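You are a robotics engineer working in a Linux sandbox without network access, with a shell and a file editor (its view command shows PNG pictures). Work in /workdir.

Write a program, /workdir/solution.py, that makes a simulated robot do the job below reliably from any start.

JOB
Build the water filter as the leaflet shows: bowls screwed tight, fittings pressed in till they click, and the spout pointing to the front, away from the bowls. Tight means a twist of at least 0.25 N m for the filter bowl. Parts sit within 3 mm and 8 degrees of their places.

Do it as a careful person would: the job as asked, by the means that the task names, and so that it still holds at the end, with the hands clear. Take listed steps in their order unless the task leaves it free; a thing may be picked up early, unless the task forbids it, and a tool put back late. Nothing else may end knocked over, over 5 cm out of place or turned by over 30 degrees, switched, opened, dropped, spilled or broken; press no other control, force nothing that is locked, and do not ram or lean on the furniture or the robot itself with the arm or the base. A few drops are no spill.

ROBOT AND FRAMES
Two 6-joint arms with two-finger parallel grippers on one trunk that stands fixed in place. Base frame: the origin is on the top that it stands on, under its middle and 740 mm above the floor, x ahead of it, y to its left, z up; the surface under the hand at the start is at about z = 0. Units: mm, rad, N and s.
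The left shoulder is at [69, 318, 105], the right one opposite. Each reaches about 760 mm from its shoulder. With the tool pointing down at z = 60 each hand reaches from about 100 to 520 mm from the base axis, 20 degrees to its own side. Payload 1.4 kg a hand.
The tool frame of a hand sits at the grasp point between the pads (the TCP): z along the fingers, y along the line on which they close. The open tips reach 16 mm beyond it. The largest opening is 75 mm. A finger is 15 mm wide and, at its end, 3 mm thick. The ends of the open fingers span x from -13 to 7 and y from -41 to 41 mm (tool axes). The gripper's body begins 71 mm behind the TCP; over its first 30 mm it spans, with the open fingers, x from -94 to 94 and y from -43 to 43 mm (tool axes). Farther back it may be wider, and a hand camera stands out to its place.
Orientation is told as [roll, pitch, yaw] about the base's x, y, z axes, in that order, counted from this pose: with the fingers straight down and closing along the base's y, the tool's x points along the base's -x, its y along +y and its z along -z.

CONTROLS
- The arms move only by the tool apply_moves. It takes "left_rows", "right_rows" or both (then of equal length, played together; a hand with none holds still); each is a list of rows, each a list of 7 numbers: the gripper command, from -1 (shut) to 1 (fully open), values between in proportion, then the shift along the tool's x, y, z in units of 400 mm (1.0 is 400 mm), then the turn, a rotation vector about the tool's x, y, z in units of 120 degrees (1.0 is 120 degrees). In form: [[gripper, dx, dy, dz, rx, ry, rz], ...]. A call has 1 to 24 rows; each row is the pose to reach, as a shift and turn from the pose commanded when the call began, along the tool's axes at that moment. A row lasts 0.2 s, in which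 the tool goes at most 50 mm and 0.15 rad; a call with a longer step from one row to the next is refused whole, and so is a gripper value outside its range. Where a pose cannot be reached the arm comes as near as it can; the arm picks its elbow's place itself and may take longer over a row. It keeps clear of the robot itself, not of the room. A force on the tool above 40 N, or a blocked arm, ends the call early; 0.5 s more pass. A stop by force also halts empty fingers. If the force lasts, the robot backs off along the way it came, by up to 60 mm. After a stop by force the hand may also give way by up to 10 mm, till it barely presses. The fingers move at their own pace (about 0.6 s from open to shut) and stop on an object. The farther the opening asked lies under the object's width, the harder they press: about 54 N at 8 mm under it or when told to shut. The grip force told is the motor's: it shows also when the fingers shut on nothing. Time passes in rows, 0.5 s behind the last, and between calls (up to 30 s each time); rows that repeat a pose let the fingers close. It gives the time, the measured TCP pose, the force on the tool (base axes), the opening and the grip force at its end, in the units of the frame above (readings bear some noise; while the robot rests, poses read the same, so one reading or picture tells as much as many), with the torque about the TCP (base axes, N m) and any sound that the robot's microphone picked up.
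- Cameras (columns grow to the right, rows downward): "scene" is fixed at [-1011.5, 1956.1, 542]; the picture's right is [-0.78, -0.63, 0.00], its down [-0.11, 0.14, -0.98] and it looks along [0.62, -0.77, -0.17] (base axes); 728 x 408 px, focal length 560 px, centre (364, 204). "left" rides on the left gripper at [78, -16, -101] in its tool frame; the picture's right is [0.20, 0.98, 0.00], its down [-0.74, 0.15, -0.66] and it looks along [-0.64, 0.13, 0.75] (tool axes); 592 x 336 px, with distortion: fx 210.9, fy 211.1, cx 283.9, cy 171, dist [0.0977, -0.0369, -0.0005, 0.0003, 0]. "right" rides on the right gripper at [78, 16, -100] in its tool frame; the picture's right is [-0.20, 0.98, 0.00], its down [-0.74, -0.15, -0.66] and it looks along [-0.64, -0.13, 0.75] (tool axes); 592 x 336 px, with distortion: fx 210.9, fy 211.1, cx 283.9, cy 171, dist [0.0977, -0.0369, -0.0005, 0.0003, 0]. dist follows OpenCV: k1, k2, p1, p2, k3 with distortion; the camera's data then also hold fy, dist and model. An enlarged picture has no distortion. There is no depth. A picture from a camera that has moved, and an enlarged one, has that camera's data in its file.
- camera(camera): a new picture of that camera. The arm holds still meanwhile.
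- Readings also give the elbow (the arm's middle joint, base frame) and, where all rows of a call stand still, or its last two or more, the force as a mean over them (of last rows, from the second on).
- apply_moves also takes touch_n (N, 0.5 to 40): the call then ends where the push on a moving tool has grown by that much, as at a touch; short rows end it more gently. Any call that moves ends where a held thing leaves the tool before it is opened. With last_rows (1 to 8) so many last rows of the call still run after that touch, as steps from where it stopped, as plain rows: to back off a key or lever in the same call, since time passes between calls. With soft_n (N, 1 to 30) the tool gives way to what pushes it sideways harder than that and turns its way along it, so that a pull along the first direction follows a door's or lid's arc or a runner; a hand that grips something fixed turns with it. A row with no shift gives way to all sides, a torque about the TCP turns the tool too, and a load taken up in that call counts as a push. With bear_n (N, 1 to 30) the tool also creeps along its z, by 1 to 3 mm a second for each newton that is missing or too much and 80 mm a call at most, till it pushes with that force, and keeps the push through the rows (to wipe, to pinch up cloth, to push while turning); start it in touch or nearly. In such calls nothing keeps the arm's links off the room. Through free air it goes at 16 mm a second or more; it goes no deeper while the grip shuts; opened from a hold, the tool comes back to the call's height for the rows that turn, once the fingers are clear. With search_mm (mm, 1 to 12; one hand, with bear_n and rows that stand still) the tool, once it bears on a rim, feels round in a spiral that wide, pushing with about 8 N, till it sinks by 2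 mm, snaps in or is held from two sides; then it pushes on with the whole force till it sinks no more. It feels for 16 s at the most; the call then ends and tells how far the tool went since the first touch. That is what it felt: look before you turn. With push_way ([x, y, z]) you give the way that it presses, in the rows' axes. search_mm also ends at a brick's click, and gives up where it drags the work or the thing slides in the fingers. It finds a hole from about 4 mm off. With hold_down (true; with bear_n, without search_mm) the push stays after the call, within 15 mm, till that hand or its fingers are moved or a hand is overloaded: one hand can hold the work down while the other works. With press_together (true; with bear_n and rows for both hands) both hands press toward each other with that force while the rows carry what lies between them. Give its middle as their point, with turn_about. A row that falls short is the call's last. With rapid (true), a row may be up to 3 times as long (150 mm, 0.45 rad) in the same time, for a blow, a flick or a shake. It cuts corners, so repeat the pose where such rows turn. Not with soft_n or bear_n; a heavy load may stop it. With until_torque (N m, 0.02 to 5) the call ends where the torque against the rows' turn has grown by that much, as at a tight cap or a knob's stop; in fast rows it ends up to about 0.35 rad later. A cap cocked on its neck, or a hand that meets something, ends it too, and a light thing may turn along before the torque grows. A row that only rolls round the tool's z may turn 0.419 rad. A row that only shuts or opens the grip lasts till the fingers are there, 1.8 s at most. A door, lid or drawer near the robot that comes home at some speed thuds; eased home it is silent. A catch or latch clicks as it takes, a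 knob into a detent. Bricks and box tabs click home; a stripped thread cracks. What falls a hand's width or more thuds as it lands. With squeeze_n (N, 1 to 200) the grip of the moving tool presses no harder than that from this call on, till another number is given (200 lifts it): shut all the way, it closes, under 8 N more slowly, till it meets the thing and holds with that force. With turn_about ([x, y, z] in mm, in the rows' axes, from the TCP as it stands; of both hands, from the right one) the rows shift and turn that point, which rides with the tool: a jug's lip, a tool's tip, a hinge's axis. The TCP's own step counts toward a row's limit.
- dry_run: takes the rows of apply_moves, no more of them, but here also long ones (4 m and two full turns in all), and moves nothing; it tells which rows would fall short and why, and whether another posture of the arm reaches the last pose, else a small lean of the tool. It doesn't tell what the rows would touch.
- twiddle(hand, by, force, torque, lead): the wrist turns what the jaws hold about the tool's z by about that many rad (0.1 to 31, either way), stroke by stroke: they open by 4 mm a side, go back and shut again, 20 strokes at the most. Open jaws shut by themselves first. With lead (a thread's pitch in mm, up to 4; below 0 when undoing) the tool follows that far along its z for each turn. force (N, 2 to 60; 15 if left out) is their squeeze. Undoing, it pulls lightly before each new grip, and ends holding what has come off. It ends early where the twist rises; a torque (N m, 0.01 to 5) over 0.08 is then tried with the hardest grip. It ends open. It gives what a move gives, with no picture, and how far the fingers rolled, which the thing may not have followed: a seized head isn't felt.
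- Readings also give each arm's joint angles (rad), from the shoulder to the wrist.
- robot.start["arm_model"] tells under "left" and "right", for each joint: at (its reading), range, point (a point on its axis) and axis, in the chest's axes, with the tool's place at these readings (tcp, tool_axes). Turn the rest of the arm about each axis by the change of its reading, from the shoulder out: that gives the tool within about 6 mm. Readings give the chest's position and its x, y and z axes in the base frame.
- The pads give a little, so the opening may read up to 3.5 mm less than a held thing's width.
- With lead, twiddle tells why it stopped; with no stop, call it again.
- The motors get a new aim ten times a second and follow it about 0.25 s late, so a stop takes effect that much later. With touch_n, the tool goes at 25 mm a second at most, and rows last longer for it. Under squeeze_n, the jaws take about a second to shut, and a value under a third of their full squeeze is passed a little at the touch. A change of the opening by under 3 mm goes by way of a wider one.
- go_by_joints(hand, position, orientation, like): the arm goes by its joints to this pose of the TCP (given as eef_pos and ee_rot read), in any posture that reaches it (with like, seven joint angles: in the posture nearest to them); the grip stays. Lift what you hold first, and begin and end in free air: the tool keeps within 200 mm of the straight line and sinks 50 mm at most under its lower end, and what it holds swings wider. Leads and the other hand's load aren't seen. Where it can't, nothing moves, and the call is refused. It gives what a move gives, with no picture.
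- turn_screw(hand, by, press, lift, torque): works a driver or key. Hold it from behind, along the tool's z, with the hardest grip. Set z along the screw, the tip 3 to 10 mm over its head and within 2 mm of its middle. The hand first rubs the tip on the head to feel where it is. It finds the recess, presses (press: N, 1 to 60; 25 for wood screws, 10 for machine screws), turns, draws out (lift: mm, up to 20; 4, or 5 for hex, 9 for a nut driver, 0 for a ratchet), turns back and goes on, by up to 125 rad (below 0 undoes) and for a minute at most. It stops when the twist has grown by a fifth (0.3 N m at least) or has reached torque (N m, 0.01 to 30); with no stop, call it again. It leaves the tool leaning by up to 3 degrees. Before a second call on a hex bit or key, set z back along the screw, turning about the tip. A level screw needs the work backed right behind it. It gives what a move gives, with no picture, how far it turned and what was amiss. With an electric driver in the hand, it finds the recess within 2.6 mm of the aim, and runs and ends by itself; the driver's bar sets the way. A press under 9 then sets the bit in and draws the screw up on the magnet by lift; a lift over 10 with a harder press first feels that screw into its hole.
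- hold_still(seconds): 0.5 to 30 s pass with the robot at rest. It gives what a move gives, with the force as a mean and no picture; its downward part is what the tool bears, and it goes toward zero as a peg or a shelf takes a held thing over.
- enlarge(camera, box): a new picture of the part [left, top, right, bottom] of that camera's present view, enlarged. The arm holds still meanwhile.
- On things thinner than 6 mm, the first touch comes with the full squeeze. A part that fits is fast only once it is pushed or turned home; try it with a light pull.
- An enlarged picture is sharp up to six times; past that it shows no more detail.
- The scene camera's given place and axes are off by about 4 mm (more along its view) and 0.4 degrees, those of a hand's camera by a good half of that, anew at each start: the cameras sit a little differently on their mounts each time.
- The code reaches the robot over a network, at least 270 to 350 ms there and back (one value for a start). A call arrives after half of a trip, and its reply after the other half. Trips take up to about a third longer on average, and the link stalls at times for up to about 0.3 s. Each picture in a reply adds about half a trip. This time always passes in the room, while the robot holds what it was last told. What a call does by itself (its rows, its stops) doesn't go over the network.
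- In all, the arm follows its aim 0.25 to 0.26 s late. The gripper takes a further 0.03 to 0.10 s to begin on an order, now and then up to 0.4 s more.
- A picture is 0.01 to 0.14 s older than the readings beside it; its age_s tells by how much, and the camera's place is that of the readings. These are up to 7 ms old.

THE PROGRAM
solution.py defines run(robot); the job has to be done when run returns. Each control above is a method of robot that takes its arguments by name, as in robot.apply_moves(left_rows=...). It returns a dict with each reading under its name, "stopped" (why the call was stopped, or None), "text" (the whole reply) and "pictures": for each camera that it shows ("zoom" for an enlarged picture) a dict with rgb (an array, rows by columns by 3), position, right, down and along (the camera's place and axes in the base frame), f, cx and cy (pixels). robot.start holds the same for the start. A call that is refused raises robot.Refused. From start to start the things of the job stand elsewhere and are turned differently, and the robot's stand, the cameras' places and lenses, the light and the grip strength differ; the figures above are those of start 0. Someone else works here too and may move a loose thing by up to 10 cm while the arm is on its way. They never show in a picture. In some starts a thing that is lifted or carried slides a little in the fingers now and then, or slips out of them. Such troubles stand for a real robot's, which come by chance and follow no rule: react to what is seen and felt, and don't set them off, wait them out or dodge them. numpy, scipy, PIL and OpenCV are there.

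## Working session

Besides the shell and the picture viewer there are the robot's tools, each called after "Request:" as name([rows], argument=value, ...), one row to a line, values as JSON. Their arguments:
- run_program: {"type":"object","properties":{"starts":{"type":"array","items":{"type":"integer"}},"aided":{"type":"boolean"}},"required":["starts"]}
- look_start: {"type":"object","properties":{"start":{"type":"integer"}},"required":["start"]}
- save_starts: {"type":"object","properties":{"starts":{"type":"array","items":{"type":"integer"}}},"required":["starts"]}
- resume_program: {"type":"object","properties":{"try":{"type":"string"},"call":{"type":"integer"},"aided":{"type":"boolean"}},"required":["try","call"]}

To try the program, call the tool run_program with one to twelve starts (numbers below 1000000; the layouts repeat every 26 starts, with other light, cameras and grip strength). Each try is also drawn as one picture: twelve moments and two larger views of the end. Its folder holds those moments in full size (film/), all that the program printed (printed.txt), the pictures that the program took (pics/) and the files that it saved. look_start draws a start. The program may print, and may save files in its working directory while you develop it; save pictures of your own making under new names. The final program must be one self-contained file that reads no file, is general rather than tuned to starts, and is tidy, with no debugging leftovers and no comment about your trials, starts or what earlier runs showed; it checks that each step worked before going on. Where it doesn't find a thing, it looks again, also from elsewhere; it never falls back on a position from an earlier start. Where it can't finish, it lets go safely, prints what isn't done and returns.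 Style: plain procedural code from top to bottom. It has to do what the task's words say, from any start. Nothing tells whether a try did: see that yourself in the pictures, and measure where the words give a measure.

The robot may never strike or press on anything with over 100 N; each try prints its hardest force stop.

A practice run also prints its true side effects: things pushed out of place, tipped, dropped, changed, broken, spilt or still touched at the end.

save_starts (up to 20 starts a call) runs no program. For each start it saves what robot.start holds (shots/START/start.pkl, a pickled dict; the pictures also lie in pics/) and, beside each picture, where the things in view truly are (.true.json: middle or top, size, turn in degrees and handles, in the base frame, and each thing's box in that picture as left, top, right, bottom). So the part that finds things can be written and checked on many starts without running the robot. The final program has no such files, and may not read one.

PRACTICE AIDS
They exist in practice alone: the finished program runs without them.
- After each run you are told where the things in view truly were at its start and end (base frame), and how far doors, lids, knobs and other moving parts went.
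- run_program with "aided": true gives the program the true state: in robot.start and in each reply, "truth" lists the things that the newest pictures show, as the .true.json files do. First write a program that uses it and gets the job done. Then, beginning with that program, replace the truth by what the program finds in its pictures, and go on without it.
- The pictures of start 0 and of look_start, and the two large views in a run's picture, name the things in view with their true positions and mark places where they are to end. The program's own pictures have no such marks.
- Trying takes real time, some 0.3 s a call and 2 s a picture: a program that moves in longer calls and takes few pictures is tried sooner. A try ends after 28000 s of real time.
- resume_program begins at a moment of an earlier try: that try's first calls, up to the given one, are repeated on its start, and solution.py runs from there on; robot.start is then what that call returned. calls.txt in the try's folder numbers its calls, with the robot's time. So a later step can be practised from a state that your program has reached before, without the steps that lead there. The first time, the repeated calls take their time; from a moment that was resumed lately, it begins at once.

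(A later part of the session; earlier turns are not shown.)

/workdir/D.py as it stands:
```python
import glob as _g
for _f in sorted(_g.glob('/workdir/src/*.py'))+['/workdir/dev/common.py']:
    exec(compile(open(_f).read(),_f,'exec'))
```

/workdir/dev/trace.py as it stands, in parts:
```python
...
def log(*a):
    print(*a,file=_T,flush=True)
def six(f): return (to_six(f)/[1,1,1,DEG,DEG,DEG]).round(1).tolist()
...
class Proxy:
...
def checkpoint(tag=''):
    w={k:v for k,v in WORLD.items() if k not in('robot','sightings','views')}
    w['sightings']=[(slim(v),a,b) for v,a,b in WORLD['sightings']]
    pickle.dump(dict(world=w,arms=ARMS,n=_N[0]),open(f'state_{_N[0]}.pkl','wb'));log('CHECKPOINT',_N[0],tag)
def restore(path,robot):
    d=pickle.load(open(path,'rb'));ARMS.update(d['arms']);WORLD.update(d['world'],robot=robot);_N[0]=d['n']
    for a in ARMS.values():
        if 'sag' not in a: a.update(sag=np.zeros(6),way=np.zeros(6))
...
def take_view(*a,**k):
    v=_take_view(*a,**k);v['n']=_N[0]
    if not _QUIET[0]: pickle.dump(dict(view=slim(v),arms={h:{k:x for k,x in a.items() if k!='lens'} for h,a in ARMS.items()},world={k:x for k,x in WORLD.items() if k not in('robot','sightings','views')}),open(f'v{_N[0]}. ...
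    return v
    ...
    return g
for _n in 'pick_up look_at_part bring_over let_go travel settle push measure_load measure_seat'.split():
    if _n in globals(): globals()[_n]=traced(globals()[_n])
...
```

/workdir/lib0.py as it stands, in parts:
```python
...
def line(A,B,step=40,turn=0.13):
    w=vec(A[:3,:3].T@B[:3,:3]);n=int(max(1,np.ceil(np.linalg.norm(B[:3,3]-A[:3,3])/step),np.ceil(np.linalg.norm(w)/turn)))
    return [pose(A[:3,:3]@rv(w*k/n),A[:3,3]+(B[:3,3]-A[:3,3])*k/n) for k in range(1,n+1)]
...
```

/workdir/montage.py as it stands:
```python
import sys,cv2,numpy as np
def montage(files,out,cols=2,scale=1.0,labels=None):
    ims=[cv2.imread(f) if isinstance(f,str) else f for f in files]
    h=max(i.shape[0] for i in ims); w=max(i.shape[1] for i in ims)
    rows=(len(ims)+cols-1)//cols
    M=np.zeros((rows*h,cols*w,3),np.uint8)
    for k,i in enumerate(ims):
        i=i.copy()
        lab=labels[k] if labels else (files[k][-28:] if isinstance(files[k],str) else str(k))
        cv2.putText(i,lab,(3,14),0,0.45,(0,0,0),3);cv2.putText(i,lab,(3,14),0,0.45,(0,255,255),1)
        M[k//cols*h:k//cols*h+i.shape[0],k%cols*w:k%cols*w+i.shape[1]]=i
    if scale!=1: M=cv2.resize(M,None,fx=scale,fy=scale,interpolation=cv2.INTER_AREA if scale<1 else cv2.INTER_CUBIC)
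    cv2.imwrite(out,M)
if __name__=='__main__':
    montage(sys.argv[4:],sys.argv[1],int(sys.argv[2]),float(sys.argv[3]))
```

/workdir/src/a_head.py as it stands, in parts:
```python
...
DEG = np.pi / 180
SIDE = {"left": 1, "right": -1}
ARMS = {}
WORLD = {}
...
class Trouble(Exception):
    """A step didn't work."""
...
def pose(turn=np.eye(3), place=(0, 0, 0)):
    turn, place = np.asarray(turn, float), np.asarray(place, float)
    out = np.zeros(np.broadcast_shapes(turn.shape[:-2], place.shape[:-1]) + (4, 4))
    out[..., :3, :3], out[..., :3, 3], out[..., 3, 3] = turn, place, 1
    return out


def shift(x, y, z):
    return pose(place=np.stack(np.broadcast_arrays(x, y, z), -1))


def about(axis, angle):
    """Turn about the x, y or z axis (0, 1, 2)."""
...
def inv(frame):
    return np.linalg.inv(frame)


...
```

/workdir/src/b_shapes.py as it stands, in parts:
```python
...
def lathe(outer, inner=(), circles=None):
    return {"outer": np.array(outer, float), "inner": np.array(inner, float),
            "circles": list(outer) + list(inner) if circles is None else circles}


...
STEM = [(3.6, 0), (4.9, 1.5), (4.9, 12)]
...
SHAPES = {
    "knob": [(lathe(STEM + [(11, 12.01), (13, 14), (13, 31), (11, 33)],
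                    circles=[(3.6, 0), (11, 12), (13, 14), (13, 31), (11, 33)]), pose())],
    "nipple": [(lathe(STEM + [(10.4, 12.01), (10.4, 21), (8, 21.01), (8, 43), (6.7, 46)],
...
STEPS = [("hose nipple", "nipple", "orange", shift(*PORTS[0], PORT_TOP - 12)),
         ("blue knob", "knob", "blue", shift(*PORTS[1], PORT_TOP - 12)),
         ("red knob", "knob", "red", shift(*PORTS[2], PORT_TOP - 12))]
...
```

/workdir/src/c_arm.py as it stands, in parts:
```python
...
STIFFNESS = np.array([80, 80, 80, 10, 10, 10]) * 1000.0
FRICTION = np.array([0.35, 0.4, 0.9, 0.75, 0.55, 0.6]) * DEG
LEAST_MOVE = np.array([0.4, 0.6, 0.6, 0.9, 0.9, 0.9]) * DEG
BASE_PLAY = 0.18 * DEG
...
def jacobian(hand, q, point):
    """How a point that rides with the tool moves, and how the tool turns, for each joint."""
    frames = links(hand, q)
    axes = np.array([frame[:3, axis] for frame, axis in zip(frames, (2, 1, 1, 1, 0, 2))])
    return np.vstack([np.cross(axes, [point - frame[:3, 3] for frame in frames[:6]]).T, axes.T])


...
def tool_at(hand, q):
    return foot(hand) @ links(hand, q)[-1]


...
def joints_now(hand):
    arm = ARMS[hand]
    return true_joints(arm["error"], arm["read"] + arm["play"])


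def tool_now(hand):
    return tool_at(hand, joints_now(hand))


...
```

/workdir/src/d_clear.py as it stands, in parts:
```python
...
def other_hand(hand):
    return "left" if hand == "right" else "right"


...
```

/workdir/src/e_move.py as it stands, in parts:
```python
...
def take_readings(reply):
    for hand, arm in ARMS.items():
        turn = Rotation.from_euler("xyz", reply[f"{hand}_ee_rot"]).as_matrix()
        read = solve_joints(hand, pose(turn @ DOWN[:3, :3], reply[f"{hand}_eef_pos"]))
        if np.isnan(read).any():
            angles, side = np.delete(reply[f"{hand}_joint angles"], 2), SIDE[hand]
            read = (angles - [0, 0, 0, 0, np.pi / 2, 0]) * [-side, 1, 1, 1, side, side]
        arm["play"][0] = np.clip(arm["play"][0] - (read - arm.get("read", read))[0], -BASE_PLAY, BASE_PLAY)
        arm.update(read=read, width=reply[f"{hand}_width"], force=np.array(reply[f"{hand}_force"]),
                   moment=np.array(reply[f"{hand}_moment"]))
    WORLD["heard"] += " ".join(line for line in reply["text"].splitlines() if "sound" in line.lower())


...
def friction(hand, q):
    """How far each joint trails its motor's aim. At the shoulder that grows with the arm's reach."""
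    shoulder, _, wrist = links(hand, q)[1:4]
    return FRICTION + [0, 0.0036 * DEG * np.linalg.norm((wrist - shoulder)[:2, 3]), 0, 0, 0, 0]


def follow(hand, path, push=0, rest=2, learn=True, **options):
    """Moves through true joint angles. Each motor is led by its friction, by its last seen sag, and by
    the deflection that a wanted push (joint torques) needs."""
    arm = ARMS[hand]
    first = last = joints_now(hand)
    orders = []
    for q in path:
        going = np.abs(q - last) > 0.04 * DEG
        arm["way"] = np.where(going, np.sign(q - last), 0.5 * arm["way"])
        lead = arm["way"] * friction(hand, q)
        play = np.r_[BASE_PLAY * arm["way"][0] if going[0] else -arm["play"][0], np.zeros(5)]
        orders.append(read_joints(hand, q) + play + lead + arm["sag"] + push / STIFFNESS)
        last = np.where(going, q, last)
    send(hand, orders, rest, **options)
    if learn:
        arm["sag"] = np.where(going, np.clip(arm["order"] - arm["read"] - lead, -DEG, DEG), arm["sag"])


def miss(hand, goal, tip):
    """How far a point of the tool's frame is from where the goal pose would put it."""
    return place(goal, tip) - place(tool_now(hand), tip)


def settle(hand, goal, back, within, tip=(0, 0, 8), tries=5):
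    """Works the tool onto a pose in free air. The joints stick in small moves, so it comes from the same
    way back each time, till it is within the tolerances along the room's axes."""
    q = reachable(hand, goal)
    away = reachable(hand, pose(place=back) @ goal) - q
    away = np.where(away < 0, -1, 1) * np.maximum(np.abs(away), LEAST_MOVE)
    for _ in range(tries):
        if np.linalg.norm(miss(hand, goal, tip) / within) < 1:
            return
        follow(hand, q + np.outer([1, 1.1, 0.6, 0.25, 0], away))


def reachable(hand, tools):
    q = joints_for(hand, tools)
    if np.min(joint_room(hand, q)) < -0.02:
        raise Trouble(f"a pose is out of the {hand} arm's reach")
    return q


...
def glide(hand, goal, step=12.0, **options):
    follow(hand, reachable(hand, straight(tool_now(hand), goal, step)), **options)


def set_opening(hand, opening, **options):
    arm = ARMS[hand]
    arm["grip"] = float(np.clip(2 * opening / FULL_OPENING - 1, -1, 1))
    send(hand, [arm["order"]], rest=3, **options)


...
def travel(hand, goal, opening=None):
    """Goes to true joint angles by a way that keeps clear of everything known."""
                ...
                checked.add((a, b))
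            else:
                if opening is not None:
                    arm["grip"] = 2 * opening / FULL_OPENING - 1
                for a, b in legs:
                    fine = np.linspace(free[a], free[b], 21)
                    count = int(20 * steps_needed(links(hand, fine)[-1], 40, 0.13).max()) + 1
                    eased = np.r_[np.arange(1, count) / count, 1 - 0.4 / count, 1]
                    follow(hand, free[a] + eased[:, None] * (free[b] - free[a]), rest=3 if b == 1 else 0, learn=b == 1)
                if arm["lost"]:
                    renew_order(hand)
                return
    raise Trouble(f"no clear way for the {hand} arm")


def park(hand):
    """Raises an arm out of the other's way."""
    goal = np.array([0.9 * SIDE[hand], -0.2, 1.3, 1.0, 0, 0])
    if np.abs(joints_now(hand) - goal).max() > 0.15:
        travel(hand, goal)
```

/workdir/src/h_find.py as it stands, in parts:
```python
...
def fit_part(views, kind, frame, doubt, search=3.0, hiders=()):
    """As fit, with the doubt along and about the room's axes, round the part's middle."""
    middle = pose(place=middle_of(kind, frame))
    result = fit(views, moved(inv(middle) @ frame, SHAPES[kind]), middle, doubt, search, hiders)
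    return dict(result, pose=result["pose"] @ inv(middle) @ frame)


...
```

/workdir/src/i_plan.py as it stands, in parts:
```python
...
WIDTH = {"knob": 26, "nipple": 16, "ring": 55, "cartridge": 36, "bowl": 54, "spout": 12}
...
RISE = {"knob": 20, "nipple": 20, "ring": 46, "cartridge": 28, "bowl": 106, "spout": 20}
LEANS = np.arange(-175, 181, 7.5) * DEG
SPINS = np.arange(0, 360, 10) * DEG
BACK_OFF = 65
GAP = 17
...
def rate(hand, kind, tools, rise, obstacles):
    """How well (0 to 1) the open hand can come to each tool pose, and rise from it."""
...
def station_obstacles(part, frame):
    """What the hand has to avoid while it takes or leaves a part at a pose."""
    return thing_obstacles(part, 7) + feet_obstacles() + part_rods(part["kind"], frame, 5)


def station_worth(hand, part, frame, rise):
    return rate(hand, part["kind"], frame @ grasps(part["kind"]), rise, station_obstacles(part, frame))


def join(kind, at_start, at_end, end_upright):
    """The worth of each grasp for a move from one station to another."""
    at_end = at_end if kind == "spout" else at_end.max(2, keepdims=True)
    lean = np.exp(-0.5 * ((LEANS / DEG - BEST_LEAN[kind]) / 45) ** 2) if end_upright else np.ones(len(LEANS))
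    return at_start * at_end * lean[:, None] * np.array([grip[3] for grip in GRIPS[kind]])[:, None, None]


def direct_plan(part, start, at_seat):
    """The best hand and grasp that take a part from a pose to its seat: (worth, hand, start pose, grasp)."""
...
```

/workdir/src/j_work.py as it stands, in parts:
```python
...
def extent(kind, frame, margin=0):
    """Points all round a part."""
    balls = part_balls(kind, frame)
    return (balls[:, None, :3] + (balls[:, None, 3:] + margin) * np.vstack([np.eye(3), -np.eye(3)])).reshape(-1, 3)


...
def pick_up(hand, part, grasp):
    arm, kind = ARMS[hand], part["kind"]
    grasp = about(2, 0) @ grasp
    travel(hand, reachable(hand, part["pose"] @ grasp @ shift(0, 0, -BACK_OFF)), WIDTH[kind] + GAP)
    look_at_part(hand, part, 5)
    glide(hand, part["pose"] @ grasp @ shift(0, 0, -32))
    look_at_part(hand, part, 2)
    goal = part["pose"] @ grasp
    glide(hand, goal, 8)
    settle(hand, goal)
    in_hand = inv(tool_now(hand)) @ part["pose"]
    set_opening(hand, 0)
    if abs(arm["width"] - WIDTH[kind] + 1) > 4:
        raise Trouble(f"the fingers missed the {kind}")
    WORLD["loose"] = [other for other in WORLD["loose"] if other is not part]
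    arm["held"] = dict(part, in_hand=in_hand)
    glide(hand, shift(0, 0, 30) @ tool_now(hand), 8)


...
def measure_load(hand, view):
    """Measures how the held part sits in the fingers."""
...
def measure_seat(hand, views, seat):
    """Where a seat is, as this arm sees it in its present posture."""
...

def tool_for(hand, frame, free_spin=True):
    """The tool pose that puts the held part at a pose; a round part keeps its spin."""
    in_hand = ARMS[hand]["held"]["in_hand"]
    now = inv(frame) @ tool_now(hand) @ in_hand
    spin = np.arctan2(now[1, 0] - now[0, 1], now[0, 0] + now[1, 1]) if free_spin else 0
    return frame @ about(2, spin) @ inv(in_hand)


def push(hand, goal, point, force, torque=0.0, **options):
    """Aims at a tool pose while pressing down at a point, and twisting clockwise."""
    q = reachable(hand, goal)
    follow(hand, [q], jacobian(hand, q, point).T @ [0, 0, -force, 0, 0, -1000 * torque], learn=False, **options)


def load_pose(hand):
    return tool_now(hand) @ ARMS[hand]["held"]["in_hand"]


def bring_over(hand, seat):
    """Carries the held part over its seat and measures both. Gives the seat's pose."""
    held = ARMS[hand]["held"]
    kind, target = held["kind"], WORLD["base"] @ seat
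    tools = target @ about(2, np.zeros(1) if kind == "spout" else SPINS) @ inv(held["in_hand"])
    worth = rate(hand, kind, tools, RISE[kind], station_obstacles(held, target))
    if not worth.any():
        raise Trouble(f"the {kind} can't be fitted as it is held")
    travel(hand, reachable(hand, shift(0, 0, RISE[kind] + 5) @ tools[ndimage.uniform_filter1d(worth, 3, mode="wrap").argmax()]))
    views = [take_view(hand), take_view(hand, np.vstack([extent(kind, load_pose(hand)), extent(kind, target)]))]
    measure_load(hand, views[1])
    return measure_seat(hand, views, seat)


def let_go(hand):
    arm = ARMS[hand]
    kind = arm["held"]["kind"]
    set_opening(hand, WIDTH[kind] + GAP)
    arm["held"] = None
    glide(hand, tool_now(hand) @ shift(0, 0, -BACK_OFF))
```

```bash
cd /workdir && cat > t.py <<'EOF'
from D import *
np.set_printoptions(precision=2,suppress=True,linewidth=200,floatmode='fixed',sign=' ')
L=pickle.load(open('runs/016_start1/lags.pkl','rb'))
D_=[]
for hand,read,way,lag,mv,ang,held in L:
    a=np.delete(ang,2);a=(a-[0,0,0,0,np.pi/2,0])*[-1,1,1,1,1,1]
    D_.append((read-a)/DEG)
    print(way.round().astype(int),lag/DEG,mv/DEG,D_[-1])
print(np.std(np.diff(D_,axis=0),0)/2**.5)
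EOF
python3 t.py | head -40;python3 t.py | tail -1
```

```text
[-1  1 -1 -1  1  1] [-0.49  1.08 -1.13 -0.98  0.56  0.58] [-12.40   6.61 -11.52  -0.66   0.16   6.38] [ 0.01  0.06 -0.06  0.02  0.09  0.09]
[-1 -1  1 -1  1  1] [-0.47 -1.30  0.75 -0.85  0.47  0.92] [ 0.19 -2.18  4.84 -4.59 -0.01 -0.69] [-0.02  0.07 -0.09  0.07  0.08  0.03]
[-1 -1  1 -1  1  1] [-0.65 -1.41  0.91 -0.85  0.68  0.73] [ 0.20  0.88 -0.08  0.12 -0.31  0.52] [ 0.01 -0.03  0.01 -0.04 -0.00  0.03]
[-1 -1  1 -1  1  1] [-0.49 -1.52  1.00 -0.98  0.67  0.66] [-0.35 -0.00  0.07  0.13  0.22 -0.11] [-0.05 -0.03  0.02 -0.02 -0.01  0.03]
[-1 -1  1 -1  1  1] [-0.50 -1.44  0.76 -0.85  0.71  0.69] [ 0.17 -0.19  0.33 -0.25 -0.05 -0.10] [ 0.01 -0.05  0.01  0.07  0.05 -0.01]
[-1 -1  1 -1  1  1] [-0.57 -1.33  0.50 -0.54  0.83  0.67] [-0.30  0.95 -1.66  0.49  0.05  0.40] [ 0.05  0.03 -0.04  0.04 -0.01 -0.01]
[-1 -1  1 -1  1  1] [-0.53 -1.43  0.46 -0.61  0.72  0.83] [-0.11  0.22 -0.22  0.38  0.22 -0.19] [-0.00  0.02  0.02  0.01  0.04  0.03]
[-1 -1  1 -1  1  1] [-0.50 -1.57  0.90 -0.94  0.66  0.72] [ 0.01  0.04 -0.47  0.27 -0.04  0.27] [ 0.01  0.07 -0.05  0.11 -0.01  0.02]
[-1 -1  1 -1  1  1] [-0.67 -1.76  1.27 -1.06  0.79  0.95] [ 0.20  0.05  0.07 -0.22 -0.19 -0.34] [ 0.03  0.00 -0.04 -0.05 -0.03 -0.04]
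[-1 -1  1 -1  1  1] [-0.57 -1.81  1.30 -1.18  0.71  0.67] [-0.23 -0.33  0.42  0.13  0.20  0.48] [-0.03  0.07 -0.03  0.03  0.06  0.04]
[-1 -1  1 -1  1  1] [-0.48 -1.66  1.00 -0.84  0.64  0.76] [ 0.01 -0.20  0.32 -0.48 -0.01 -0.38] [-0.02 -0.01  0.07 -0.05 -0.01 -0.05]
[-1 -1  1 -1  1  1] [-0.58 -1.76  0.98 -0.65  0.73  0.87] [ 0.19  0.25 -0.28  0.17 -0.16 -0.02] [-0.00 -0.05  0.01  0.00  0.00 -0.07]
[-1 -1  1 -1  1  1] [-0.60 -1.66  1.08 -1.02  0.78  0.81] [-0.08 -0.20 -0.12  0.55  0.04  0.17] [ 0.03  0.04 -0.10  0.04 -0.08 -0.07]
[-1 -1  1 -1  1  1] [-0.45 -1.49  0.62 -0.85  0.67  0.60] [-0.19 -1.27  2.18 -0.92  0.17  0.18] [ 0.02  0.08 -0.05  0.03  0.04 -0.01]
[-1 -1  1 -1  1  1] [-0.45 -1.60  0.77 -0.70  0.78  0.88] [ 0.14  0.25 -0.61  0.03 -0.22 -0.50] [ 0.05 -0.01 -0.02  0.06 -0.13  0.01]
[-1 -1  1 -1  1  1] [-0.47 -1.53  0.55 -0.56  0.58  0.71] [ 0.02 -0.17  0.37  0.01  0.31  0.46] [ 0.01 -0.07  0.12 -0.05  0.01  0.06]
[-1 -1  1 -1  1  1] [-0.65 -1.64  0.95 -0.82  0.87  0.90] [ 0.16  0.17 -0.63  0.39 -0.48 -0.36] [ 0.06 -0.01  0.00 -0.06 -0.07 -0.13]
[-1 -1  1  1 -1 -1] [-0.44 -0.79  0.67  0.93 -0.66 -0.70] [-20.57 -37.73  32.50   5.66  -2.74  -8.62] [ 0.00 -0.04  0.01 -0.02 -0.01  0.08]
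[-1 -1  1 -1  1  1] [-0.48 -0.73  0.85 -0.90  0.58  0.75] [ 0.34 -0.97  3.97 -2.73 -0.59 -0.72] [ 0.00  0.02 -0.03  0.06 -0.03 -0.07]
[-1 -1  1 -1  1  1] [-0.69 -0.47  0.91 -0.94  0.95  1.12] [ 0.18 -0.20  0.12 -0.28 -0.23 -0.14] [ 0.01 -0.01 -0.02  0.07  0.03  0.02]
[-1 -1  1 -1  1  1] [-0.67 -0.41  0.86 -0.93  0.63  0.81] [-0.24  0.20  0.10 -0.06  0.69  0.69] [-0.06  0.02 -0.03 -0.05  0.03  0.08]
[-1 -1  1 -1  1  1] [-0.60 -0.94  1.14 -0.95  0.72  0.75] [-0.05  0.59 -0.32  0.03 -0.41 -0.25] [ 0.01 -0.03  0.04 -0.14 -0.04  0.05]
[-1 -1  1 -1  1  1] [-0.50 -1.10  1.05 -0.83  0.69  0.87] [-0.69  0.35 -0.20 -0.35  0.34  0.46] [ 0.00 -0.08 -0.05  0.03 -0.05 -0.00]
[-1 -1  1 -1  1  1] [-0.68 -0.61  0.96 -0.98  0.81  1.05] [ 0.29 -0.63 -0.00  0.26 -0.15 -0.07] [ 0.01  0.03  0.07 -0.06 -0.08 -0.08]
[-1 -1  1 -1  1  1] [-0.57 -0.59  0.65 -0.63  0.75  0.92] [-0.30  0.46  0.22 -0.49  0.18  0.32] [-0.01  0.09 -0.05  0.08 -0.02  0.07]
[-1 -1  1 -1  1  1] [-0.57 -0.56  0.68 -0.50  0.63  0.84] [ 0.12  0.00 -0.35  0.21  0.06 -0.05] [ 0.05 -0.02 -0.05  0.01 -0.02 -0.09]
[-1 -1  1 -1  1  1] [-0.44 -0.73  1.12 -1.10  0.48  0.78] [-0.29 -0.08 -0.72  1.32  0.09  0.11] [-0.06  0.01 -0.09  0.12  0.07  0.02]
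[-1 -1  1 -1  1  1] [-0.36 -0.77  1.05 -0.87  0.69  1.00] [ 0.05 -0.12  0.51 -0.83 -0.36 -0.28] [-0.01 -0.05  0.02 -0.02 -0.01 -0.08]
[-1 -1  1 -1  1  1] [-0.36 -0.63  0.89 -1.02  0.75  0.73] [ 0.09 -0.19  0.09  0.37  0.14  0.49] [-0.04 -0.01 -0.00  0.06 -0.09  0.00]
[-1 -1  1 -1  1  1] [-0.35 -0.60  0.59 -0.57  0.68  0.79] [-0.02  0.11  0.13 -0.58  0.13 -0.33] [-0.05  0.10  0.01 -0.06  0.04  0.02]
[-1 -1  1 -1  1  1] [-0.35 -0.65  0.87 -0.88  0.75  0.83] [ 0.39  0.02 -0.84  1.13 -0.26 -0.34] [-0.07  0.00 -0.03 -0.02  0.00 -0.04]
[-1 -1  1 -1  1  1] [-0.31 -0.63  0.72 -0.77  0.61  0.89] [-0.04 -0.08  0.43 -0.41  0.21 -0.01] [-0.11  0.15 -0.06  0.08  0.10  0.12]
[-1 -1  1 -1  1  1] [-0.58 -0.81  0.92 -0.82  0.72  0.97] [ 0.32  0.20 -0.35  0.16 -0.25 -0.03] [ 0.04  0.01 -0.01  0.02 -0.03 -0.02]
[-1 -1  1 -1  1  1] [-0.80 -0.43  0.72 -0.60  0.77  1.18] [-0.05 -0.56  0.40 -0.28  0.05 -0.13] [-0.01 -0.03  0.04 -0.03  0.02 -0.03]
[ 1  1 -1 -1  1  1] [ 0.46  1.19 -1.62 -0.10  0.88  0.78] [ 40.24  41.01 -48.23  -1.83  24.33  43.88] [ 0.01 -0.11  0.11 -0.14 -0.05 -0.04]
[-1 -1  1 -1  1  1] [-0.40 -1.49  1.04 -1.20  0.80  0.43] [ 0.58 -1.84  2.85 -2.20  0.07 -0.26] [ 0.02 -0.05  0.21 -0.05  0.01 -0.01]
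[-1 -1  1 -1  1  1] [-0.38 -1.53  0.75 -0.70  0.72  0.79] [-0.17  0.47  1.16 -1.60  0.01 -0.70] [ 0.02  0.01 -0.06  0.01 -0.09 -0.03]
[-1 -1  1 -1  1  1] [-0.29 -1.59  0.72 -0.59  0.65  0.61] [-0.08  0.03 -0.26  0.40 -0.02  0.53] [-0.06 -0.07  0.07 -0.05  0.01 -0.07]
[-1 -1  1 -1  1  1] [-0.23 -1.62  0.96 -1.19  0.59  0.48] [ 0.04 -0.03 -0.28  0.71 -0.00 -0.05] [-0.02  0.01  0.03  0.02  0.12  0.11]
[-1 -1  1 -1  1  1] [-0.64 -1.60  1.06 -1.08  0.99  0.78] [-0.10 -0.74  0.42 -0.12 -0.20  0.09] [-0.01 -0.05  0.05 -0.09 -0.02  0.09]
[ 0.04  0.05  0.06  0.06  0.06  0.06]
```

```bash
cd /workdir && python3 - <<'EOF'
s=open('src/e_move.py').read()
s=s.replace("0.0036 * DEG","0.0031 * DEG")
s=s.replace('''        arm["sag"] = np.where(going, np.clip(arm["order"] - arm["read"] - lead, -DEG, DEG), arm["sag"])
''','''        sag = np.clip(arm["order"] - arm["read"] - lead, -1.5 * DEG, 1.5 * DEG)
        arm["sag"] = arm["sag"] + going * learn * (sag - arm["sag"])
''').replace("rest=2, learn=True, **options","rest=2, learn=0.8, **options").replace("learn=b == 1","learn=0.8 * (b == 1)")
a=s.index('def settle(');b=s.index('def reachable(')
s=s[:a]+'''def settle(hand, goal, back, within, tip=(0, 0, 8), tries=6):
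    """Works the tool onto a pose in free air. The joints stick in small moves, so it comes from the same
    way back each time, till it is within the tolerances along the room's axes."""
    arm, q = ARMS[hand], reachable(hand, goal)
    away = reachable(hand, pose(place=back) @ goal) - q
    away = np.where(away < 0, -1, 1) * np.maximum(np.abs(away), LEAST_MOVE)
    for turn in range(tries):
        if np.linalg.norm(miss(hand, goal, tip) / within) < 1 + 0.15 * turn:
            return
        follow(hand, q + np.outer([1, 1.1, 0.6, 0.25, 0], away), learn=0.6 if turn else 0.9)
        arm["play"][0] = -BASE_PLAY * arm["way"][0]


'''+s[b:]
open('src/e_move.py','w').write(s)
s=open('src/c_arm.py').read()
s=s.replace("FRICTION = np.array([0.35, 0.4, 0.9, 0.75, 0.55, 0.6])","FRICTION = np.array([0.42, 0.25, 0.92, 0.8, 0.62, 0.68])")
open('src/c_arm.py','w').write(s)
s=open('src/e_move.py').read()
s=s.replace('''    WORLD["heard"] += " ".join(line for line in reply["text"].splitlines() if "sound" in line.lower())''','''    WORLD["heard"] += " ".join(line for line in reply["text"].splitlines() if line.startswith("heard"))''')
open('src/e_move.py','w').write(s)
s=open('src/b_shapes.py').read()
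s=s.replace('''lathe(STEM + [(11, 12.01), (13, 14), (13, 31), (11, 33)],
                    circles=[(3.6, 0), (11, 12), (13, 14), (13, 31), (11, 33)])''','''lathe(STEM + [(11.2, 12.01), (13.2, 14), (13.2, 31.3), (11.2, 33.4)],
                    circles=[(3.6, 0), (13.2, 14), (13.2, 31.3), (11.2, 33.4)])''')
open('src/b_shapes.py','w').write(s)

s=open('src/j_work.py').read()
s=s.replace('''    grasp = about(2, 0) @ grasp
''','').replace("    settle(hand, goal)\n","    settle(hand, goal, -14 * goal[:3, 2], 1.8)\n")
a=s.index('def bring_over(');
s=s[:a]+'''def bring_over(hand, seat):
    """Carries the held part to above its seat."""
    held = ARMS[hand]["held"]
    kind, target = held["kind"], WORLD["base"] @ seat
    tools = target @ about(2, np.zeros(1) if kind == "spout" else SPINS) @ inv(held["in_hand"])
    worth = rate(hand, kind, tools, RISE[kind], station_obstacles(held, target))
    if not worth.any():
        raise Trouble(f"the {kind} can't be fitted as it is held")
    best = (worth * ndimage.uniform_filter1d(worth, 3, mode="wrap")).argmax()
    travel(hand, reachable(hand, shift(0, 0, RISE[kind] + 5) @ tools[best]))


def look_at_work(hand, seat):
    """Measures the held part and its seat in the same pictures. Gives the seat's pose."""
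    kind = ARMS[hand]["held"]["kind"]
    near = np.vstack([extent(kind, load_pose(hand)), extent(kind, WORLD["base"] @ seat)])
    views = [take_view(hand), take_view(hand, near)]
    measure_load(hand, views[1])
    return measure_seat(hand, views, seat)


def height_over(hand, frame):
    return (inv(frame) @ load_pose(hand))[2, 3]


def enter(hand, mouth):
    """Lines the held part up over an opening and dips it in, with the shoulder alone: the other joints then
    stay where they are. Tells whether it went in."""
    held = ARMS[hand]["held"]
    q = reachable(hand, tool_for(hand, mouth))
    down = np.eye(6)[1] / -jacobian(hand, q, mouth[:3, 3])[2, 1]
    settle(hand, tool_at(hand, q - 5 * down), (0, 0, 8), (0.9, 0.9, 2.5), held["in_hand"][:3, 3])
    depth = height_over(hand, mouth) + 8
    follow(hand, joints_now(hand) + np.outer(np.linspace(0, depth, 7)[1:], down), learn=0)
    return height_over(hand, mouth) < -4


def let_go(hand):
    arm = ARMS[hand]
    kind = arm["held"]["kind"]
    set_opening(hand, WIDTH[kind] + GAP)
    arm["held"] = None
    glide(hand, tool_now(hand) @ shift(0, 0, -BACK_OFF))
'''
s=s.replace('''def tool_for(hand, frame, free_spin=True):
    """The tool pose that puts the held part at a pose; a round part keeps its spin."""
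    in_hand = ARMS[hand]["held"]["in_hand"]
''','''def tool_for(hand, frame):
    """The tool pose that puts the held part at a pose; a round part keeps its spin."""
    in_hand, free_spin = ARMS[hand]["held"]["in_hand"], ARMS[hand]["held"]["kind"] != "spout"
''').replace("learn=False","learn=0")
open('src/j_work.py','w').write(s)
s=open('src/i_plan.py').read()
s=s.replace("LEANS = np","# How far over its seat a part meets the opening.\nENTRY = {\"knob\": 12, \"nipple\": 12, \"ring\": 18, \"cartridge\": 19.8, \"bowl\": 13.5, \"spout\": 12}\nLEANS = np")
open('src/i_plan.py','w').write(s)
s=open('dev/trace.py').read()
s=s.replace("'pick_up look_at_part","'enter look_at_work pick_up look_at_part")
open('dev/trace.py','w').write(s)
EOF
cat > dev/m1.py <<'EOF'
def run(robot):
    robot=Proxy(robot)
    restore('/workdir/runs/014_start1/state_109.pkl',robot)
    _QUIET[0]=False
    take_readings(robot.start)
    for name,kind,colour,seat in STEPS[len(WORLD['fitted']):9]:
        best=None
        for part in [p for p in WORLD['loose'] if (p['kind'],p['colour'])==(kind,colour)]:
            at={h:station_worth(h,part,WORLD['base']@seat,RISE[kind]) for h in SIDE}
            pl=direct_plan(part,part['pose'],at)
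            if best is None or pl[0]>best[0][0]: best=pl,part
        (w,hand,f,g),part=best
        log('PLAN',name,w,hand,six(g));park(other_hand(hand))
        pick_up(hand,part,g);checkpoint()
        bring_over(hand,seat)
        S=WORLD['base']@seat
        def rel(): return six(inv(S)@load_pose(hand))[:3]
        glide(hand,tool_for(hand,S@shift(0,0,ENTRY[kind]+9)))
        S=look_at_work(hand,seat);log('at',rel());checkpoint()
        ok=enter(hand,S@shift(0,0,ENTRY[kind]));log('entered',ok,rel())
        if not ok: print(name,'not in');take_view(hand,extent(kind,S,10));return
        now=inv(S)@load_pose(hand)
        goal=tool_for(hand,S@shift(now[0,3],now[1,3],6 if kind=='ring' else 0));glide(hand,goal,3,learn=0);log('at',rel())
        for F in {'ring':(),'cartridge':(3,)}.get(kind,(5,9,13,18,24)):
            if WORLD['heard']: break
            push(hand,goal,S[:3,3],F,rest=3);log('F',F,rel(),WORLD['heard'])
        WORLD['heard']=''
        push(hand,goal,S[:3,3],1);log('0',rel())
        look_at_work(hand,seat)
        let_go(hand)
        v=take_view(hand,extent(kind,S,10));S2=measure_seat(hand,[take_view(hand),v],seat);fit_part([v],kind,S2,(1,1,3,.02,.02,.02))
        WORLD['fitted'].append(dict(kind=kind,seat=seat));checkpoint()
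EOF
./build.sh dev/trace.py dev/m1.py
```

```text
(no output)
```

Request:
resume_program(try="014_start1", call=109)

```text
start 1: the program crashed; ended at 382 s after 85 calls; force stops 0; side effects: wf board is still touched; picture: runs/017_start1/film.png
truly, at the start (base frame, mm): filter base middle [450.0, 97.0, 36.0], turned -84.0 degrees; seal ring middle [208.0, 310.0, 23.0], turned 96.0 degrees; sediment cartridge middle [425.0, 373.0, 43.0], turned 42.0 degrees; seal ring middle [218.0, 224.0, 23.0], turned 96.0 degrees; carbon cartridge middle [330.0, 285.0, 43.0], turned -50.0 degrees; seal ring middle [227.0, 139.0, 23.0], turned 96.0 degrees; ceramic cartridge middle [558.0, 303.0, 43.0], turned 84.0 degrees; filter bowl middle [306.0, -191.0, 54.0], turned 71.0 degrees; filter bowl middle [406.0, -180.0, 54.0], turned 107.0 degrees; filter bowl middle [490.0, -134.0, 54.0], turned 76.0 degrees; hose nipple middle [184.0, -25.0, 23.0], turned 154.0 degrees; blue knob middle [134.0, -100.0, 17.0], turned 115.0 degrees; red knob middle [309.0, 16.0, 17.0], turned 68.0 degrees; spout middle [238.0, -130.0, 73.0], turned 0.0 degrees; corner post middle [410.0, -260.0, 50.0], turned 90.0 degrees; glass peg middle [454.0, -260.0, 60.0], turned 90.0 degrees
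truly, at the end (base frame, mm): filter base middle [450.0, 97.0, 36.0], turned -84.0 degrees; seal ring middle [205.0, 309.0, 23.0], turned 98.0 degrees; sediment cartridge middle [425.0, 373.0, 43.0], turned 42.0 degrees; seal ring middle [217.0, 224.0, 23.0], turned 98.0 degrees; carbon cartridge middle [330.0, 285.0, 43.0], turned -50.0 degrees; seal ring middle [462.0, 187.0, 37.0], turned 164.0 degrees; ceramic cartridge middle [558.0, 303.0, 43.0], turned 84.0 degrees; filter bowl middle [306.0, -191.0, 54.0], turned 71.0 degrees; filter bowl middle [406.0, -180.0, 54.0], turned 107.0 degrees; filter bowl middle [490.0, -134.0, 54.0], turned 76.0 degrees; hose nipple middle [396.0, 224.0, 59.0], turned -169.0 degrees; blue knob middle [405.0, 137.0, 53.0], turned -158.0 degrees; red knob middle [415.0, 49.0, 53.0], turned 13.0 degrees; spout middle [238.0, -130.0, 73.0], turned 0.0 degrees; ring board middle [217.0, 224.0, 12.0], turned -82.0 degrees; fittings block middle [238.0, -40.0, 10.0], turned -90.0 degrees
Traceback (most recent call last):
  File "solution.py", line 1417, in run
    pick_up(hand,part,g);checkpoint()
    ~~~~~~~^^^^^^^^^^^^^
  File "solution.py", line 1393, in g
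    return f(*a,**k)
  File "solution.py", line 1225, in pick_up
    raise Trouble(f"the fingers missed the {kind}")
<run_path>.Trouble: the fingers missed the ring
```

```bash
cd /workdir && grep -v "^    miss" runs/017_start1/trace.txt | cut -c1-200 | sed -e 's/ M=\[[^]]*\]//' -e 's/apply //' 
```

```text
PLAN blue knob 0.8226833336842819 left [-0.6, 1.6, 27.7, 93.4, 133.4, -16.5]
pick_up left knob
travel left 43
  #110 t=230 l n=17 p=[129.4, -79.3, 92.7] F=[0.3, 0.3, 2.6] w=42.6 g=0.1
look_at_part left knob 5
  #111 enlarge {'camera': 'left', 'box': [212, 63, 360, 147]}
    fit 1v 1b s=0.74 n=233 d=[1.5, -1.4, 0.6, 0.3, 0.2, 0.1]
    fit 1v 1b s=0.77 n=229 d=[0.1, -0.1, -0.2, 0.1, -0.0, 0.0]
  #112 t=232 l n=5 p=[136.7, -90.6, 60.2] F=[-0.8, 0.0, 2.1] w=42.6 g=0.1
look_at_part left knob 2
  #113 enlarge {'camera': 'left', 'box': [212, 85, 360, 169]}
    fit 1v 1b s=0.73 n=216 d=[-0.8, 0.1, 0.3, 0.2, 0.1, -0.0]
    fit 1v 1b s=0.75 n=216 d=[0.0, -0.0, -0.0, 0.0, 0.0, 0.0]
  #114 t=235 l n=6 p=[139.3, -103.2, 33.2] F=[-1.2, -0.6, 2.3] w=42.6 g=0.1
settle left 1.8
  #115 t=237 l n=4 p=[139.5, -102.9, 33.0] F=[-0.7, -0.7, 2.0] w=24.4 g=53.4
  #116 t=239 l n=6 p=[140.3, -101.0, 60.5] F=[-0.2, 0.1, -2.3] w=24.4 g=54.0
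CHECKPOINT 116 
bring_over left
travel left
  #117 t=242 l n=8 p=[132.2, -18.2, 112.8] F=[0.7, -5.7, 1.2] w=24.4 g=54.3
  #118 t=245 l n=13 p=[406.5, 138.9, 90.0] F=[-4.6, 3.0, -1.7] w=24.4 g=54.1
  #119 t=246 l n=3 p=[405.6, 134.9, 87.2] F=[0.5, 1.0, 2.4] w=24.4 g=54.3
look_at_work left
  #120 camera {'camera': 'left'}
  #121 enlarge {'camera': 'left', 'box': [202, 84, 377, 183]}
measure_load left None
    fit 1v 1b s=0.79 n=95 d=[0.3, 0.0, -0.8, 0.2, 0.2, -0.1]
    fit 1v 1b s=0.80 n=95 d=[0.2, -0.0, -0.3, 0.1, 0.1, -0.0]
measure_seat left
    fit 2v 8b s=0.71 n=776 d=[-0.8, 0.3, 0.0, -0.3, 0.3, 0.2]
    fit 2v 8b s=0.71 n=775 d=[0.0, -0.0, 0.0, -0.0, 0.0, 0.0]
at [1.5, -0.1, 23.6]
CHECKPOINT 121 
enter left
settle left
  #122 t=250 l n=7 p=[406.2, 135.7, 81.0] F=[0.5, 2.4, 2.7] w=24.4 g=54.3
  #123 t=252 l n=8 p=[405.9, 136.2, 68.9] F=[-0.9, 2.1, 0.6] w=24.4 g=53.8
entered True [-0.4, -0.1, 5.1]
  #124 t=254 l n=4 p=[406.3, 136.5, 64.7] F=[5.9, -2.0, 1.2] w=24.4 g=53.9
at [-0.4, 0.7, 1.0]
push left 5
  #125 t=256 l n=4 p=[405.8, 136.3, 63.3] F=[6.0, -0.9, 4.4] w=24.4 g=53.8 heard: snap
F 5 [-0.3, 0.3, -0.4] heard: snap
push left 1
  #126 t=257 l n=3 p=[406.1, 136.5, 63.7] F=[6.2, -1.7, 1.4] w=24.4 g=53.7
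0 [-0.3, 0.6, 0.0]
look_at_work left
  #127 camera {'camera': 'left'}
  #128 enlarge {'camera': 'left', 'box': [214, 104, 362, 188]}
measure_load left None
    fit 1v 1b s=0.78 n=98 d=[1.3, -0.1, -1.6, 0.1, 1.3, -0.0]
    fit 1v 1b s=0.77 n=96 d=[0.3, -0.0, -0.3, -0.0, 0.1, 0.0]
measure_seat left
    fit 2v 8b s=0.73 n=550 d=[-0.3, 0.2, 0.8, -0.2, 0.3, 0.2]
    fit 2v 8b s=0.72 n=550 d=[-0.0, -0.0, 0.0, -0.0, 0.0, 0.0]
let_go left
  #129 t=260 l n=4 p=[405.9, 136.4, 63.6] F=[5.1, -1.5, 1.0] w=43.5 g=0.1
  #130 t=263 l n=8 p=[383.0, 130.0, 124.1] F=[-0.3, 0.3, -2.8] w=43.5 g=0.0
  #131 enlarge {'camera': 'left', 'box': [211, 63, 359, 147]}
  #132 camera {'camera': 'left'}
measure_seat left
    fit 2v 8b s=0.65 n=849 d=[-1.0, 1.2, 0.8, 0.1, 0.2, 0.2]
    fit 2v 8b s=0.65 n=847 d=[-0.0, -0.0, -0.0, 0.0, -0.0, -0.0]
    fit 1v 1b s=0.72 n=228 d=[0.2, -0.2, -0.2, -0.8, 0.9, 0.0]
CHECKPOINT 132 
PLAN red knob 0.8226833336842824 right [0.3, -1.7, 27.7, -126.9, 106.5, 22.4]
travel left
  #133 t=270 l n=19 p=[269.1, 568.6, 368.7] F=[0.5, -0.9, -2.3] w=43.5 g=0.0
pick_up right knob
travel right 43
  #134 t=275 r n=24 p=[308.0, 0.8, 92.5] F=[-1.0, -1.0, 1.1] w=43.0 g=0.0
  #135 t=276 r n=2 p=[307.8, 0.6, 92.3] F=[0.3, -1.2, 0.7] w=43.0 g=0.1
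look_at_part right knob 5
  #136 enlarge {'camera': 'right', 'box': [208, 66, 356, 150]}
    fit 1v 1b s=0.78 n=228 d=[-1.6, 2.8, -1.9, -0.1, 0.1, 0.1]
    fit 1v 1b s=0.79 n=228 d=[-0.1, 0.3, -0.3, -0.0, 0.1, 0.1]
  #137 t=279 r n=5 p=[305.0, 18.2, 61.9] F=[-0.8, -0.7, 2.7] w=43.0 g=0.1
look_at_part right knob 2
  #138 enlarge {'camera': 'right', 'box': [209, 80, 357, 164]}
    fit 1v 1b s=0.77 n=217 d=[0.8, -0.4, 0.7, -0.2, -0.3, 0.1]
    fit 1v 1b s=0.80 n=216 d=[0.1, -0.5, 0.4, -0.1, -0.2, 0.1]
  #139 t=282 r n=6 p=[305.3, 26.4, 30.9] F=[0.0, -1.7, 1.8] w=43.0 g=0.0
settle right 1.8
  #140 t=283 r n=4 p=[305.1, 26.4, 30.8] F=[0.9, -0.6, 3.5] w=24.4 g=54.2
  #141 t=285 r n=6 p=[305.4, 25.5, 59.1] F=[-0.3, -1.0, -2.9] w=24.4 g=54.0
CHECKPOINT 141 
bring_over right
travel right
  #142 t=287 r n=2 p=[306.7, 26.3, 80.1] F=[0.4, -0.7, -2.5] w=24.4 g=54.1
  #143 t=290 r n=13 p=[413.4, 53.3, 95.0] F=[-6.8, -6.2, -3.8] w=24.4 g=53.9
  #144 t=292 r n=3 p=[408.1, 56.2, 86.4] F=[5.7, 4.4, 1.2] w=24.4 g=54.6
look_at_work right
  #145 camera {'camera': 'right'}
  #146 enlarge {'camera': 'right', 'box': [204, 97, 364, 188]}
measure_load right None
    fit 1v 1b s=0.82 n=98 d=[-1.3, -0.8, -0.6, -0.4, 0.3, 0.2]
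    fit 1v 1b s=0.83 n=98 d=[-0.0, -0.0, 0.1, -0.1, -0.0, 0.0]
measure_seat right
    fit 2v 9b s=0.65 n=783 d=[-1.4, -0.2, 2.3, 0.1, 0.2, -0.0]
    fit 2v 9b s=0.64 n=797 d=[0.0, -0.0, 0.0, -0.0, 0.0, 0.0]
at [1.0, -1.6, 16.5]
CHECKPOINT 146 
enter right
settle right
  #147 t=295 r n=7 p=[410.9, 57.7, 87.7] F=[6.9, 5.9, 1.7] w=24.4 g=54.2
  #148 t=298 r n=7 p=[409.0, 56.1, 87.0] F=[6.9, 5.8, 1.7] w=24.4 g=53.9
  #149 t=300 r n=7 p=[409.7, 57.2, 87.0] F=[6.2, 5.3, 1.9] w=24.4 g=53.8
  #150 t=302 r n=8 p=[409.3, 56.6, 77.2] F=[-3.2, -3.2, -0.2] w=24.4 g=53.8
entered True [0.7, -0.1, 7.2]
  #151 t=304 r n=5 p=[410.0, 57.3, 71.4] F=[6.7, 6.3, 0.7] w=24.4 g=54.3
at [-0.0, 1.0, 1.3]
push right 5
  #152 t=306 r n=4 p=[408.6, 58.1, 67.4] F=[-0.8, -1.9, 4.6] w=24.4 g=54.0 heard: snap
F 5 [-0.9, -0.5, -2.6] heard: snap
push right 1
  #153 t=307 r n=3 p=[411.6, 55.5, 68.3] F=[-2.4, -0.7, 1.0] w=24.4 g=54.1
0 [-0.4, 0.3, -1.7]
look_at_work right
  #154 camera {'camera': 'right'}
  #155 enlarge {'camera': 'right', 'box': [209, 110, 357, 194]}
measure_load right None
    fit 1v 1b s=0.70 n=98 d=[1.4, 0.2, -1.6, -0.0, 0.9, 0.0]
    fit 1v 1b s=0.70 n=98 d=[0.3, 0.0, -0.3, -0.0, 0.1, 0.0]
measure_seat right
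    fit 2v 9b s=0.68 n=584 d=[-0.3, -0.4, 0.6, -0.0, -0.1, 0.0]
    fit 2v 9b s=0.69 n=584 d=[0.0, -0.0, 0.0, -0.0, -0.0, -0.0]
let_go right
  #156 t=310 r n=4 p=[412.1, 55.0, 68.4] F=[-1.6, -1.4, 1.2] w=43.4 g=0.0
  #157 t=313 r n=8 p=[396.4, 39.8, 131.1] F=[-0.3, -0.1, -2.9] w=43.4 g=0.1
  #158 enlarge {'camera': 'right', 'box': [209, 64, 357, 148]}
  #159 camera {'camera': 'right'}
measure_seat right
    fit 2v 9b s=0.60 n=952 d=[-0.8, -0.7, 1.8, 0.2, 0.0, 0.1]
    fit 2v 9b s=0.60 n=949 d=[0.0, -0.0, 0.0, -0.0, 0.0, 0.0]
    fit 1v 1b s=0.69 n=225 d=[0.4, -0.0, -0.3, -1.0, 0.9, 0.0]
CHECKPOINT 159 
PLAN seal ring 1 0.25245616367628604 left [0.0, 1.0, 15.8, 120.7, 120.7, -13.2]
travel right
  #160 t=321 r n=24 p=[278.1, -573.4, 378.7] F=[1.7, -1.1, 4.2] w=43.4 g=0.0
  #161 t=322 r n=1 p=[278.1, -573.5, 378.6] F=[1.6, -0.9, 4.1] w=43.4 g=0.0
pick_up left ring
travel left 72
  #162 t=327 l n=24 p=[232.0, 153.1, 101.4] F=[0.2, 0.0, 2.2] w=72.5 g=0.0
  #163 t=329 l n=2 p=[231.7, 153.3, 101.0] F=[0.0, -0.7, 2.2] w=72.5 g=0.2
look_at_part left ring 5
  #164 enlarge {'camera': 'left', 'box': [195, 43, 377, 146]}
    fit 1v 1b s=0.75 n=310 d=[-0.2, -1.1, 0.3, -0.6, -0.2, 0.1]
    fit 1v 1b s=0.75 n=310 d=[0.0, -0.0, -0.0, -0.0, -0.0, 0.0]
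  #165 t=331 l n=5 p=[232.1, 143.2, 71.2] F=[0.8, 0.2, 2.9] w=72.5 g=0.0
look_at_part left ring 2
  #166 enlarge {'camera': 'left', 'box': [201, 61, 370, 157]}
    fit 1v 1b s=0.77 n=310 d=[-0.0, -0.3, -0.1, -0.1, 0.1, -0.0]
    fit 1v 1b s=0.76 n=310 d=[0.0, -0.0, -0.0, -0.0, 0.0, 0.0]
  #167 t=334 l n=7 p=[232.3, 138.4, 39.0] F=[0.5, 0.4, 1.8] w=72.5 g=0.0
settle left 1.8
  #168 t=336 l n=7 p=[231.5, 136.4, 38.5] F=[1.8, 0.7, 2.5] w=72.5 g=0.1
  #169 t=338 l n=4 p=[231.4, 136.4, 38.1] F=[1.4, -0.3, 3.7] w=52.9 g=53.3
  #170 t=340 l n=6 p=[231.7, 138.7, 67.9] F=[0.2, -0.2, -2.6] w=52.9 g=54.5
CHECKPOINT 170 
bring_over left
travel left
  #171 t=344 l n=13 p=[399.0, 168.5, 206.4] F=[-4.6, 1.2, -4.2] w=52.9 g=54.3
  #172 t=346 l n=8 p=[464.6, 187.0, 97.8] F=[-5.9, 0.7, -2.2] w=52.9 g=54.3
  #173 t=348 l n=4 p=[464.2, 188.6, 79.0] F=[6.0, -1.6, 1.9] w=52.9 g=53.3
look_at_work left
  #174 camera {'camera': 'left'}
  #175 enlarge {'camera': 'left', 'box': [184, 64, 389, 180]}
measure_load left None
    fit 1v 1b s=0.70 n=270 d=[0.4, 1.1, 0.0, -0.1, -0.0, 0.0]
    fit 1v 1b s=0.71 n=270 d=[0.0, 0.0, -0.0, 0.0, -0.0, -0.0]
measure_seat left
    fit 2v 10b s=0.64 n=736 d=[-0.5, 0.3, 0.6, -0.0, 0.1, -0.0]
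    fit 2v 10b s=0.67 n=699 d=[-0.0, -0.0, 0.1, -0.0, 0.0, 0.0]
at [-0.6, -0.2, 27.3]
CHECKPOINT 175 
enter left
settle left
  #176 t=351 l n=7 p=[464.3, 185.6, 77.5] F=[1.2, 1.1, 2.3] w=52.9 g=54.0
  #177 t=354 l n=7 p=[464.7, 185.9, 73.4] F=[0.5, 0.5, 2.7] w=52.9 g=53.8
  #178 t=356 l n=8 p=[464.1, 186.2, 63.5] F=[-2.4, 0.7, 1.4] w=52.9 g=53.8
entered True [-0.6, 0.1, 11.8]
  #179 t=358 l n=4 p=[464.5, 187.9, 56.3] F=[6.7, -2.3, 1.4] w=52.9 g=53.6
at [-0.1, -0.1, 4.6]
push left 1
  #180 t=359 l n=3 p=[464.5, 188.5, 56.1] F=[5.6, -2.9, 0.3] w=52.9 g=53.7
0 [-0.7, -0.0, 4.4]
look_at_work left
  #181 camera {'camera': 'left'}
  #182 enlarge {'camera': 'left', 'box': [206, 86, 371, 180]}
measure_load left None
    fit 1v 1b s=0.45 n=257 d=[1.9, -0.4, -4.7, -0.8, -7.5, 0.1]
    fit 1v 1b s=0.47 n=255 d=[0.2, -0.2, -0.4, -0.6, 0.3, 0.0]
measure_seat left
    fit 2v 10b s=0.68 n=715 d=[-0.8, 0.3, 0.6, -0.2, 0.2, 0.0]
    fit 2v 10b s=0.68 n=715 d=[-0.0, -0.0, 0.0, -0.0, 0.0, 0.0]
let_go left
  #183 t=362 l n=4 p=[464.5, 188.8, 56.2] F=[6.6, -3.0, -0.1] w=72.0 g=0.1
  #184 t=365 l n=8 p=[450.9, 195.0, 118.6] F=[0.6, 0.1, -2.6] w=72.0 g=0.1
  #185 enlarge {'camera': 'left', 'box': [199, 41, 379, 144]}
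  #186 camera {'camera': 'left'}
measure_seat left
    fit 2v 10b s=0.65 n=902 d=[-0.7, 0.2, 1.2, -0.1, 0.2, 0.1]
    fit 2v 10b s=0.65 n=900 d=[-0.0, -0.0, 0.0, 0.0, 0.0, 0.0]
    fit 1v 1b s=0.46 n=310 d=[0.3, -0.2, -1.2, -0.5, -0.7, -0.0]
CHECKPOINT 186 
PLAN seal ring 2 0.23256099291580834 left [-0.5, 2.7, 15.6, 105.2, 125.4, -18.5]
pick_up left ring
travel left 72
  #187 t=370 l n=12 p=[218.7, 250.2, 99.2] F=[0.6, -0.6, 2.1] w=72.0 g=0.2
look_at_part left ring 5
  #188 enlarge {'camera': 'left', 'box': [199, 45, 367, 140]}
    fit 1v 1b s=0.74 n=311 d=[0.6, -1.5, 0.7, -0.7, -0.3, 0.1]
    fit 1v 1b s=0.75 n=311 d=[0.0, -0.0, -0.0, -0.0, -0.0, 0.0]
  #189 t=372 l n=5 p=[216.6, 238.1, 66.8] F=[0.4, 1.9, 2.2] w=72.0 g=0.0
look_at_part left ring 2
  #190 enlarge {'camera': 'left', 'box': [214, 74, 364, 159]}
    fit 1v 1b s=0.75 n=308 d=[-0.3, 0.0, -0.2, 0.0, 0.2, -0.1]
    fit 1v 1b s=0.75 n=308 d=[-0.0, -0.0, 0.0, -0.0, 0.0, 0.0]
  #191 t=375 l n=7 p=[216.7, 225.9, 37.5] F=[-0.5, 2.2, 4.8] w=71.8 g=0.0
settle left 1.8
  #192 t=378 l n=7 p=[221.9, 223.9, 36.0] F=[0.0, 0.2, 2.6] w=72.0 g=0.1
  #193 t=380 l n=7 p=[219.7, 226.0, 36.1] F=[0.4, 1.7, 2.3] w=72.0 g=0.1
  #194 t=382 l n=4 p=[219.7, 225.6, 36.0] F=[0.1, 2.6, 3.8] w=63.0 g=53.9
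```

```bash
cd /workdir/runs/017_start1 && python3 ../../montage.py ../../tmp/m.png 2 1 o166.jpg o190.jpg o175.jpg o182.jpg o185.jpg o128.jpg; ls pics | tail -3; ls film
```

```text
229_zoom.png
231_zoom.json
231_zoom.png
00_225s.png
01_237s.png
02_250s.png
03_264s.png
04_279s.png
05_295s.png
06_295s.png
07_313s.png
08_331s.png
09_349s.png
10_370s.png
11_382s.png
```

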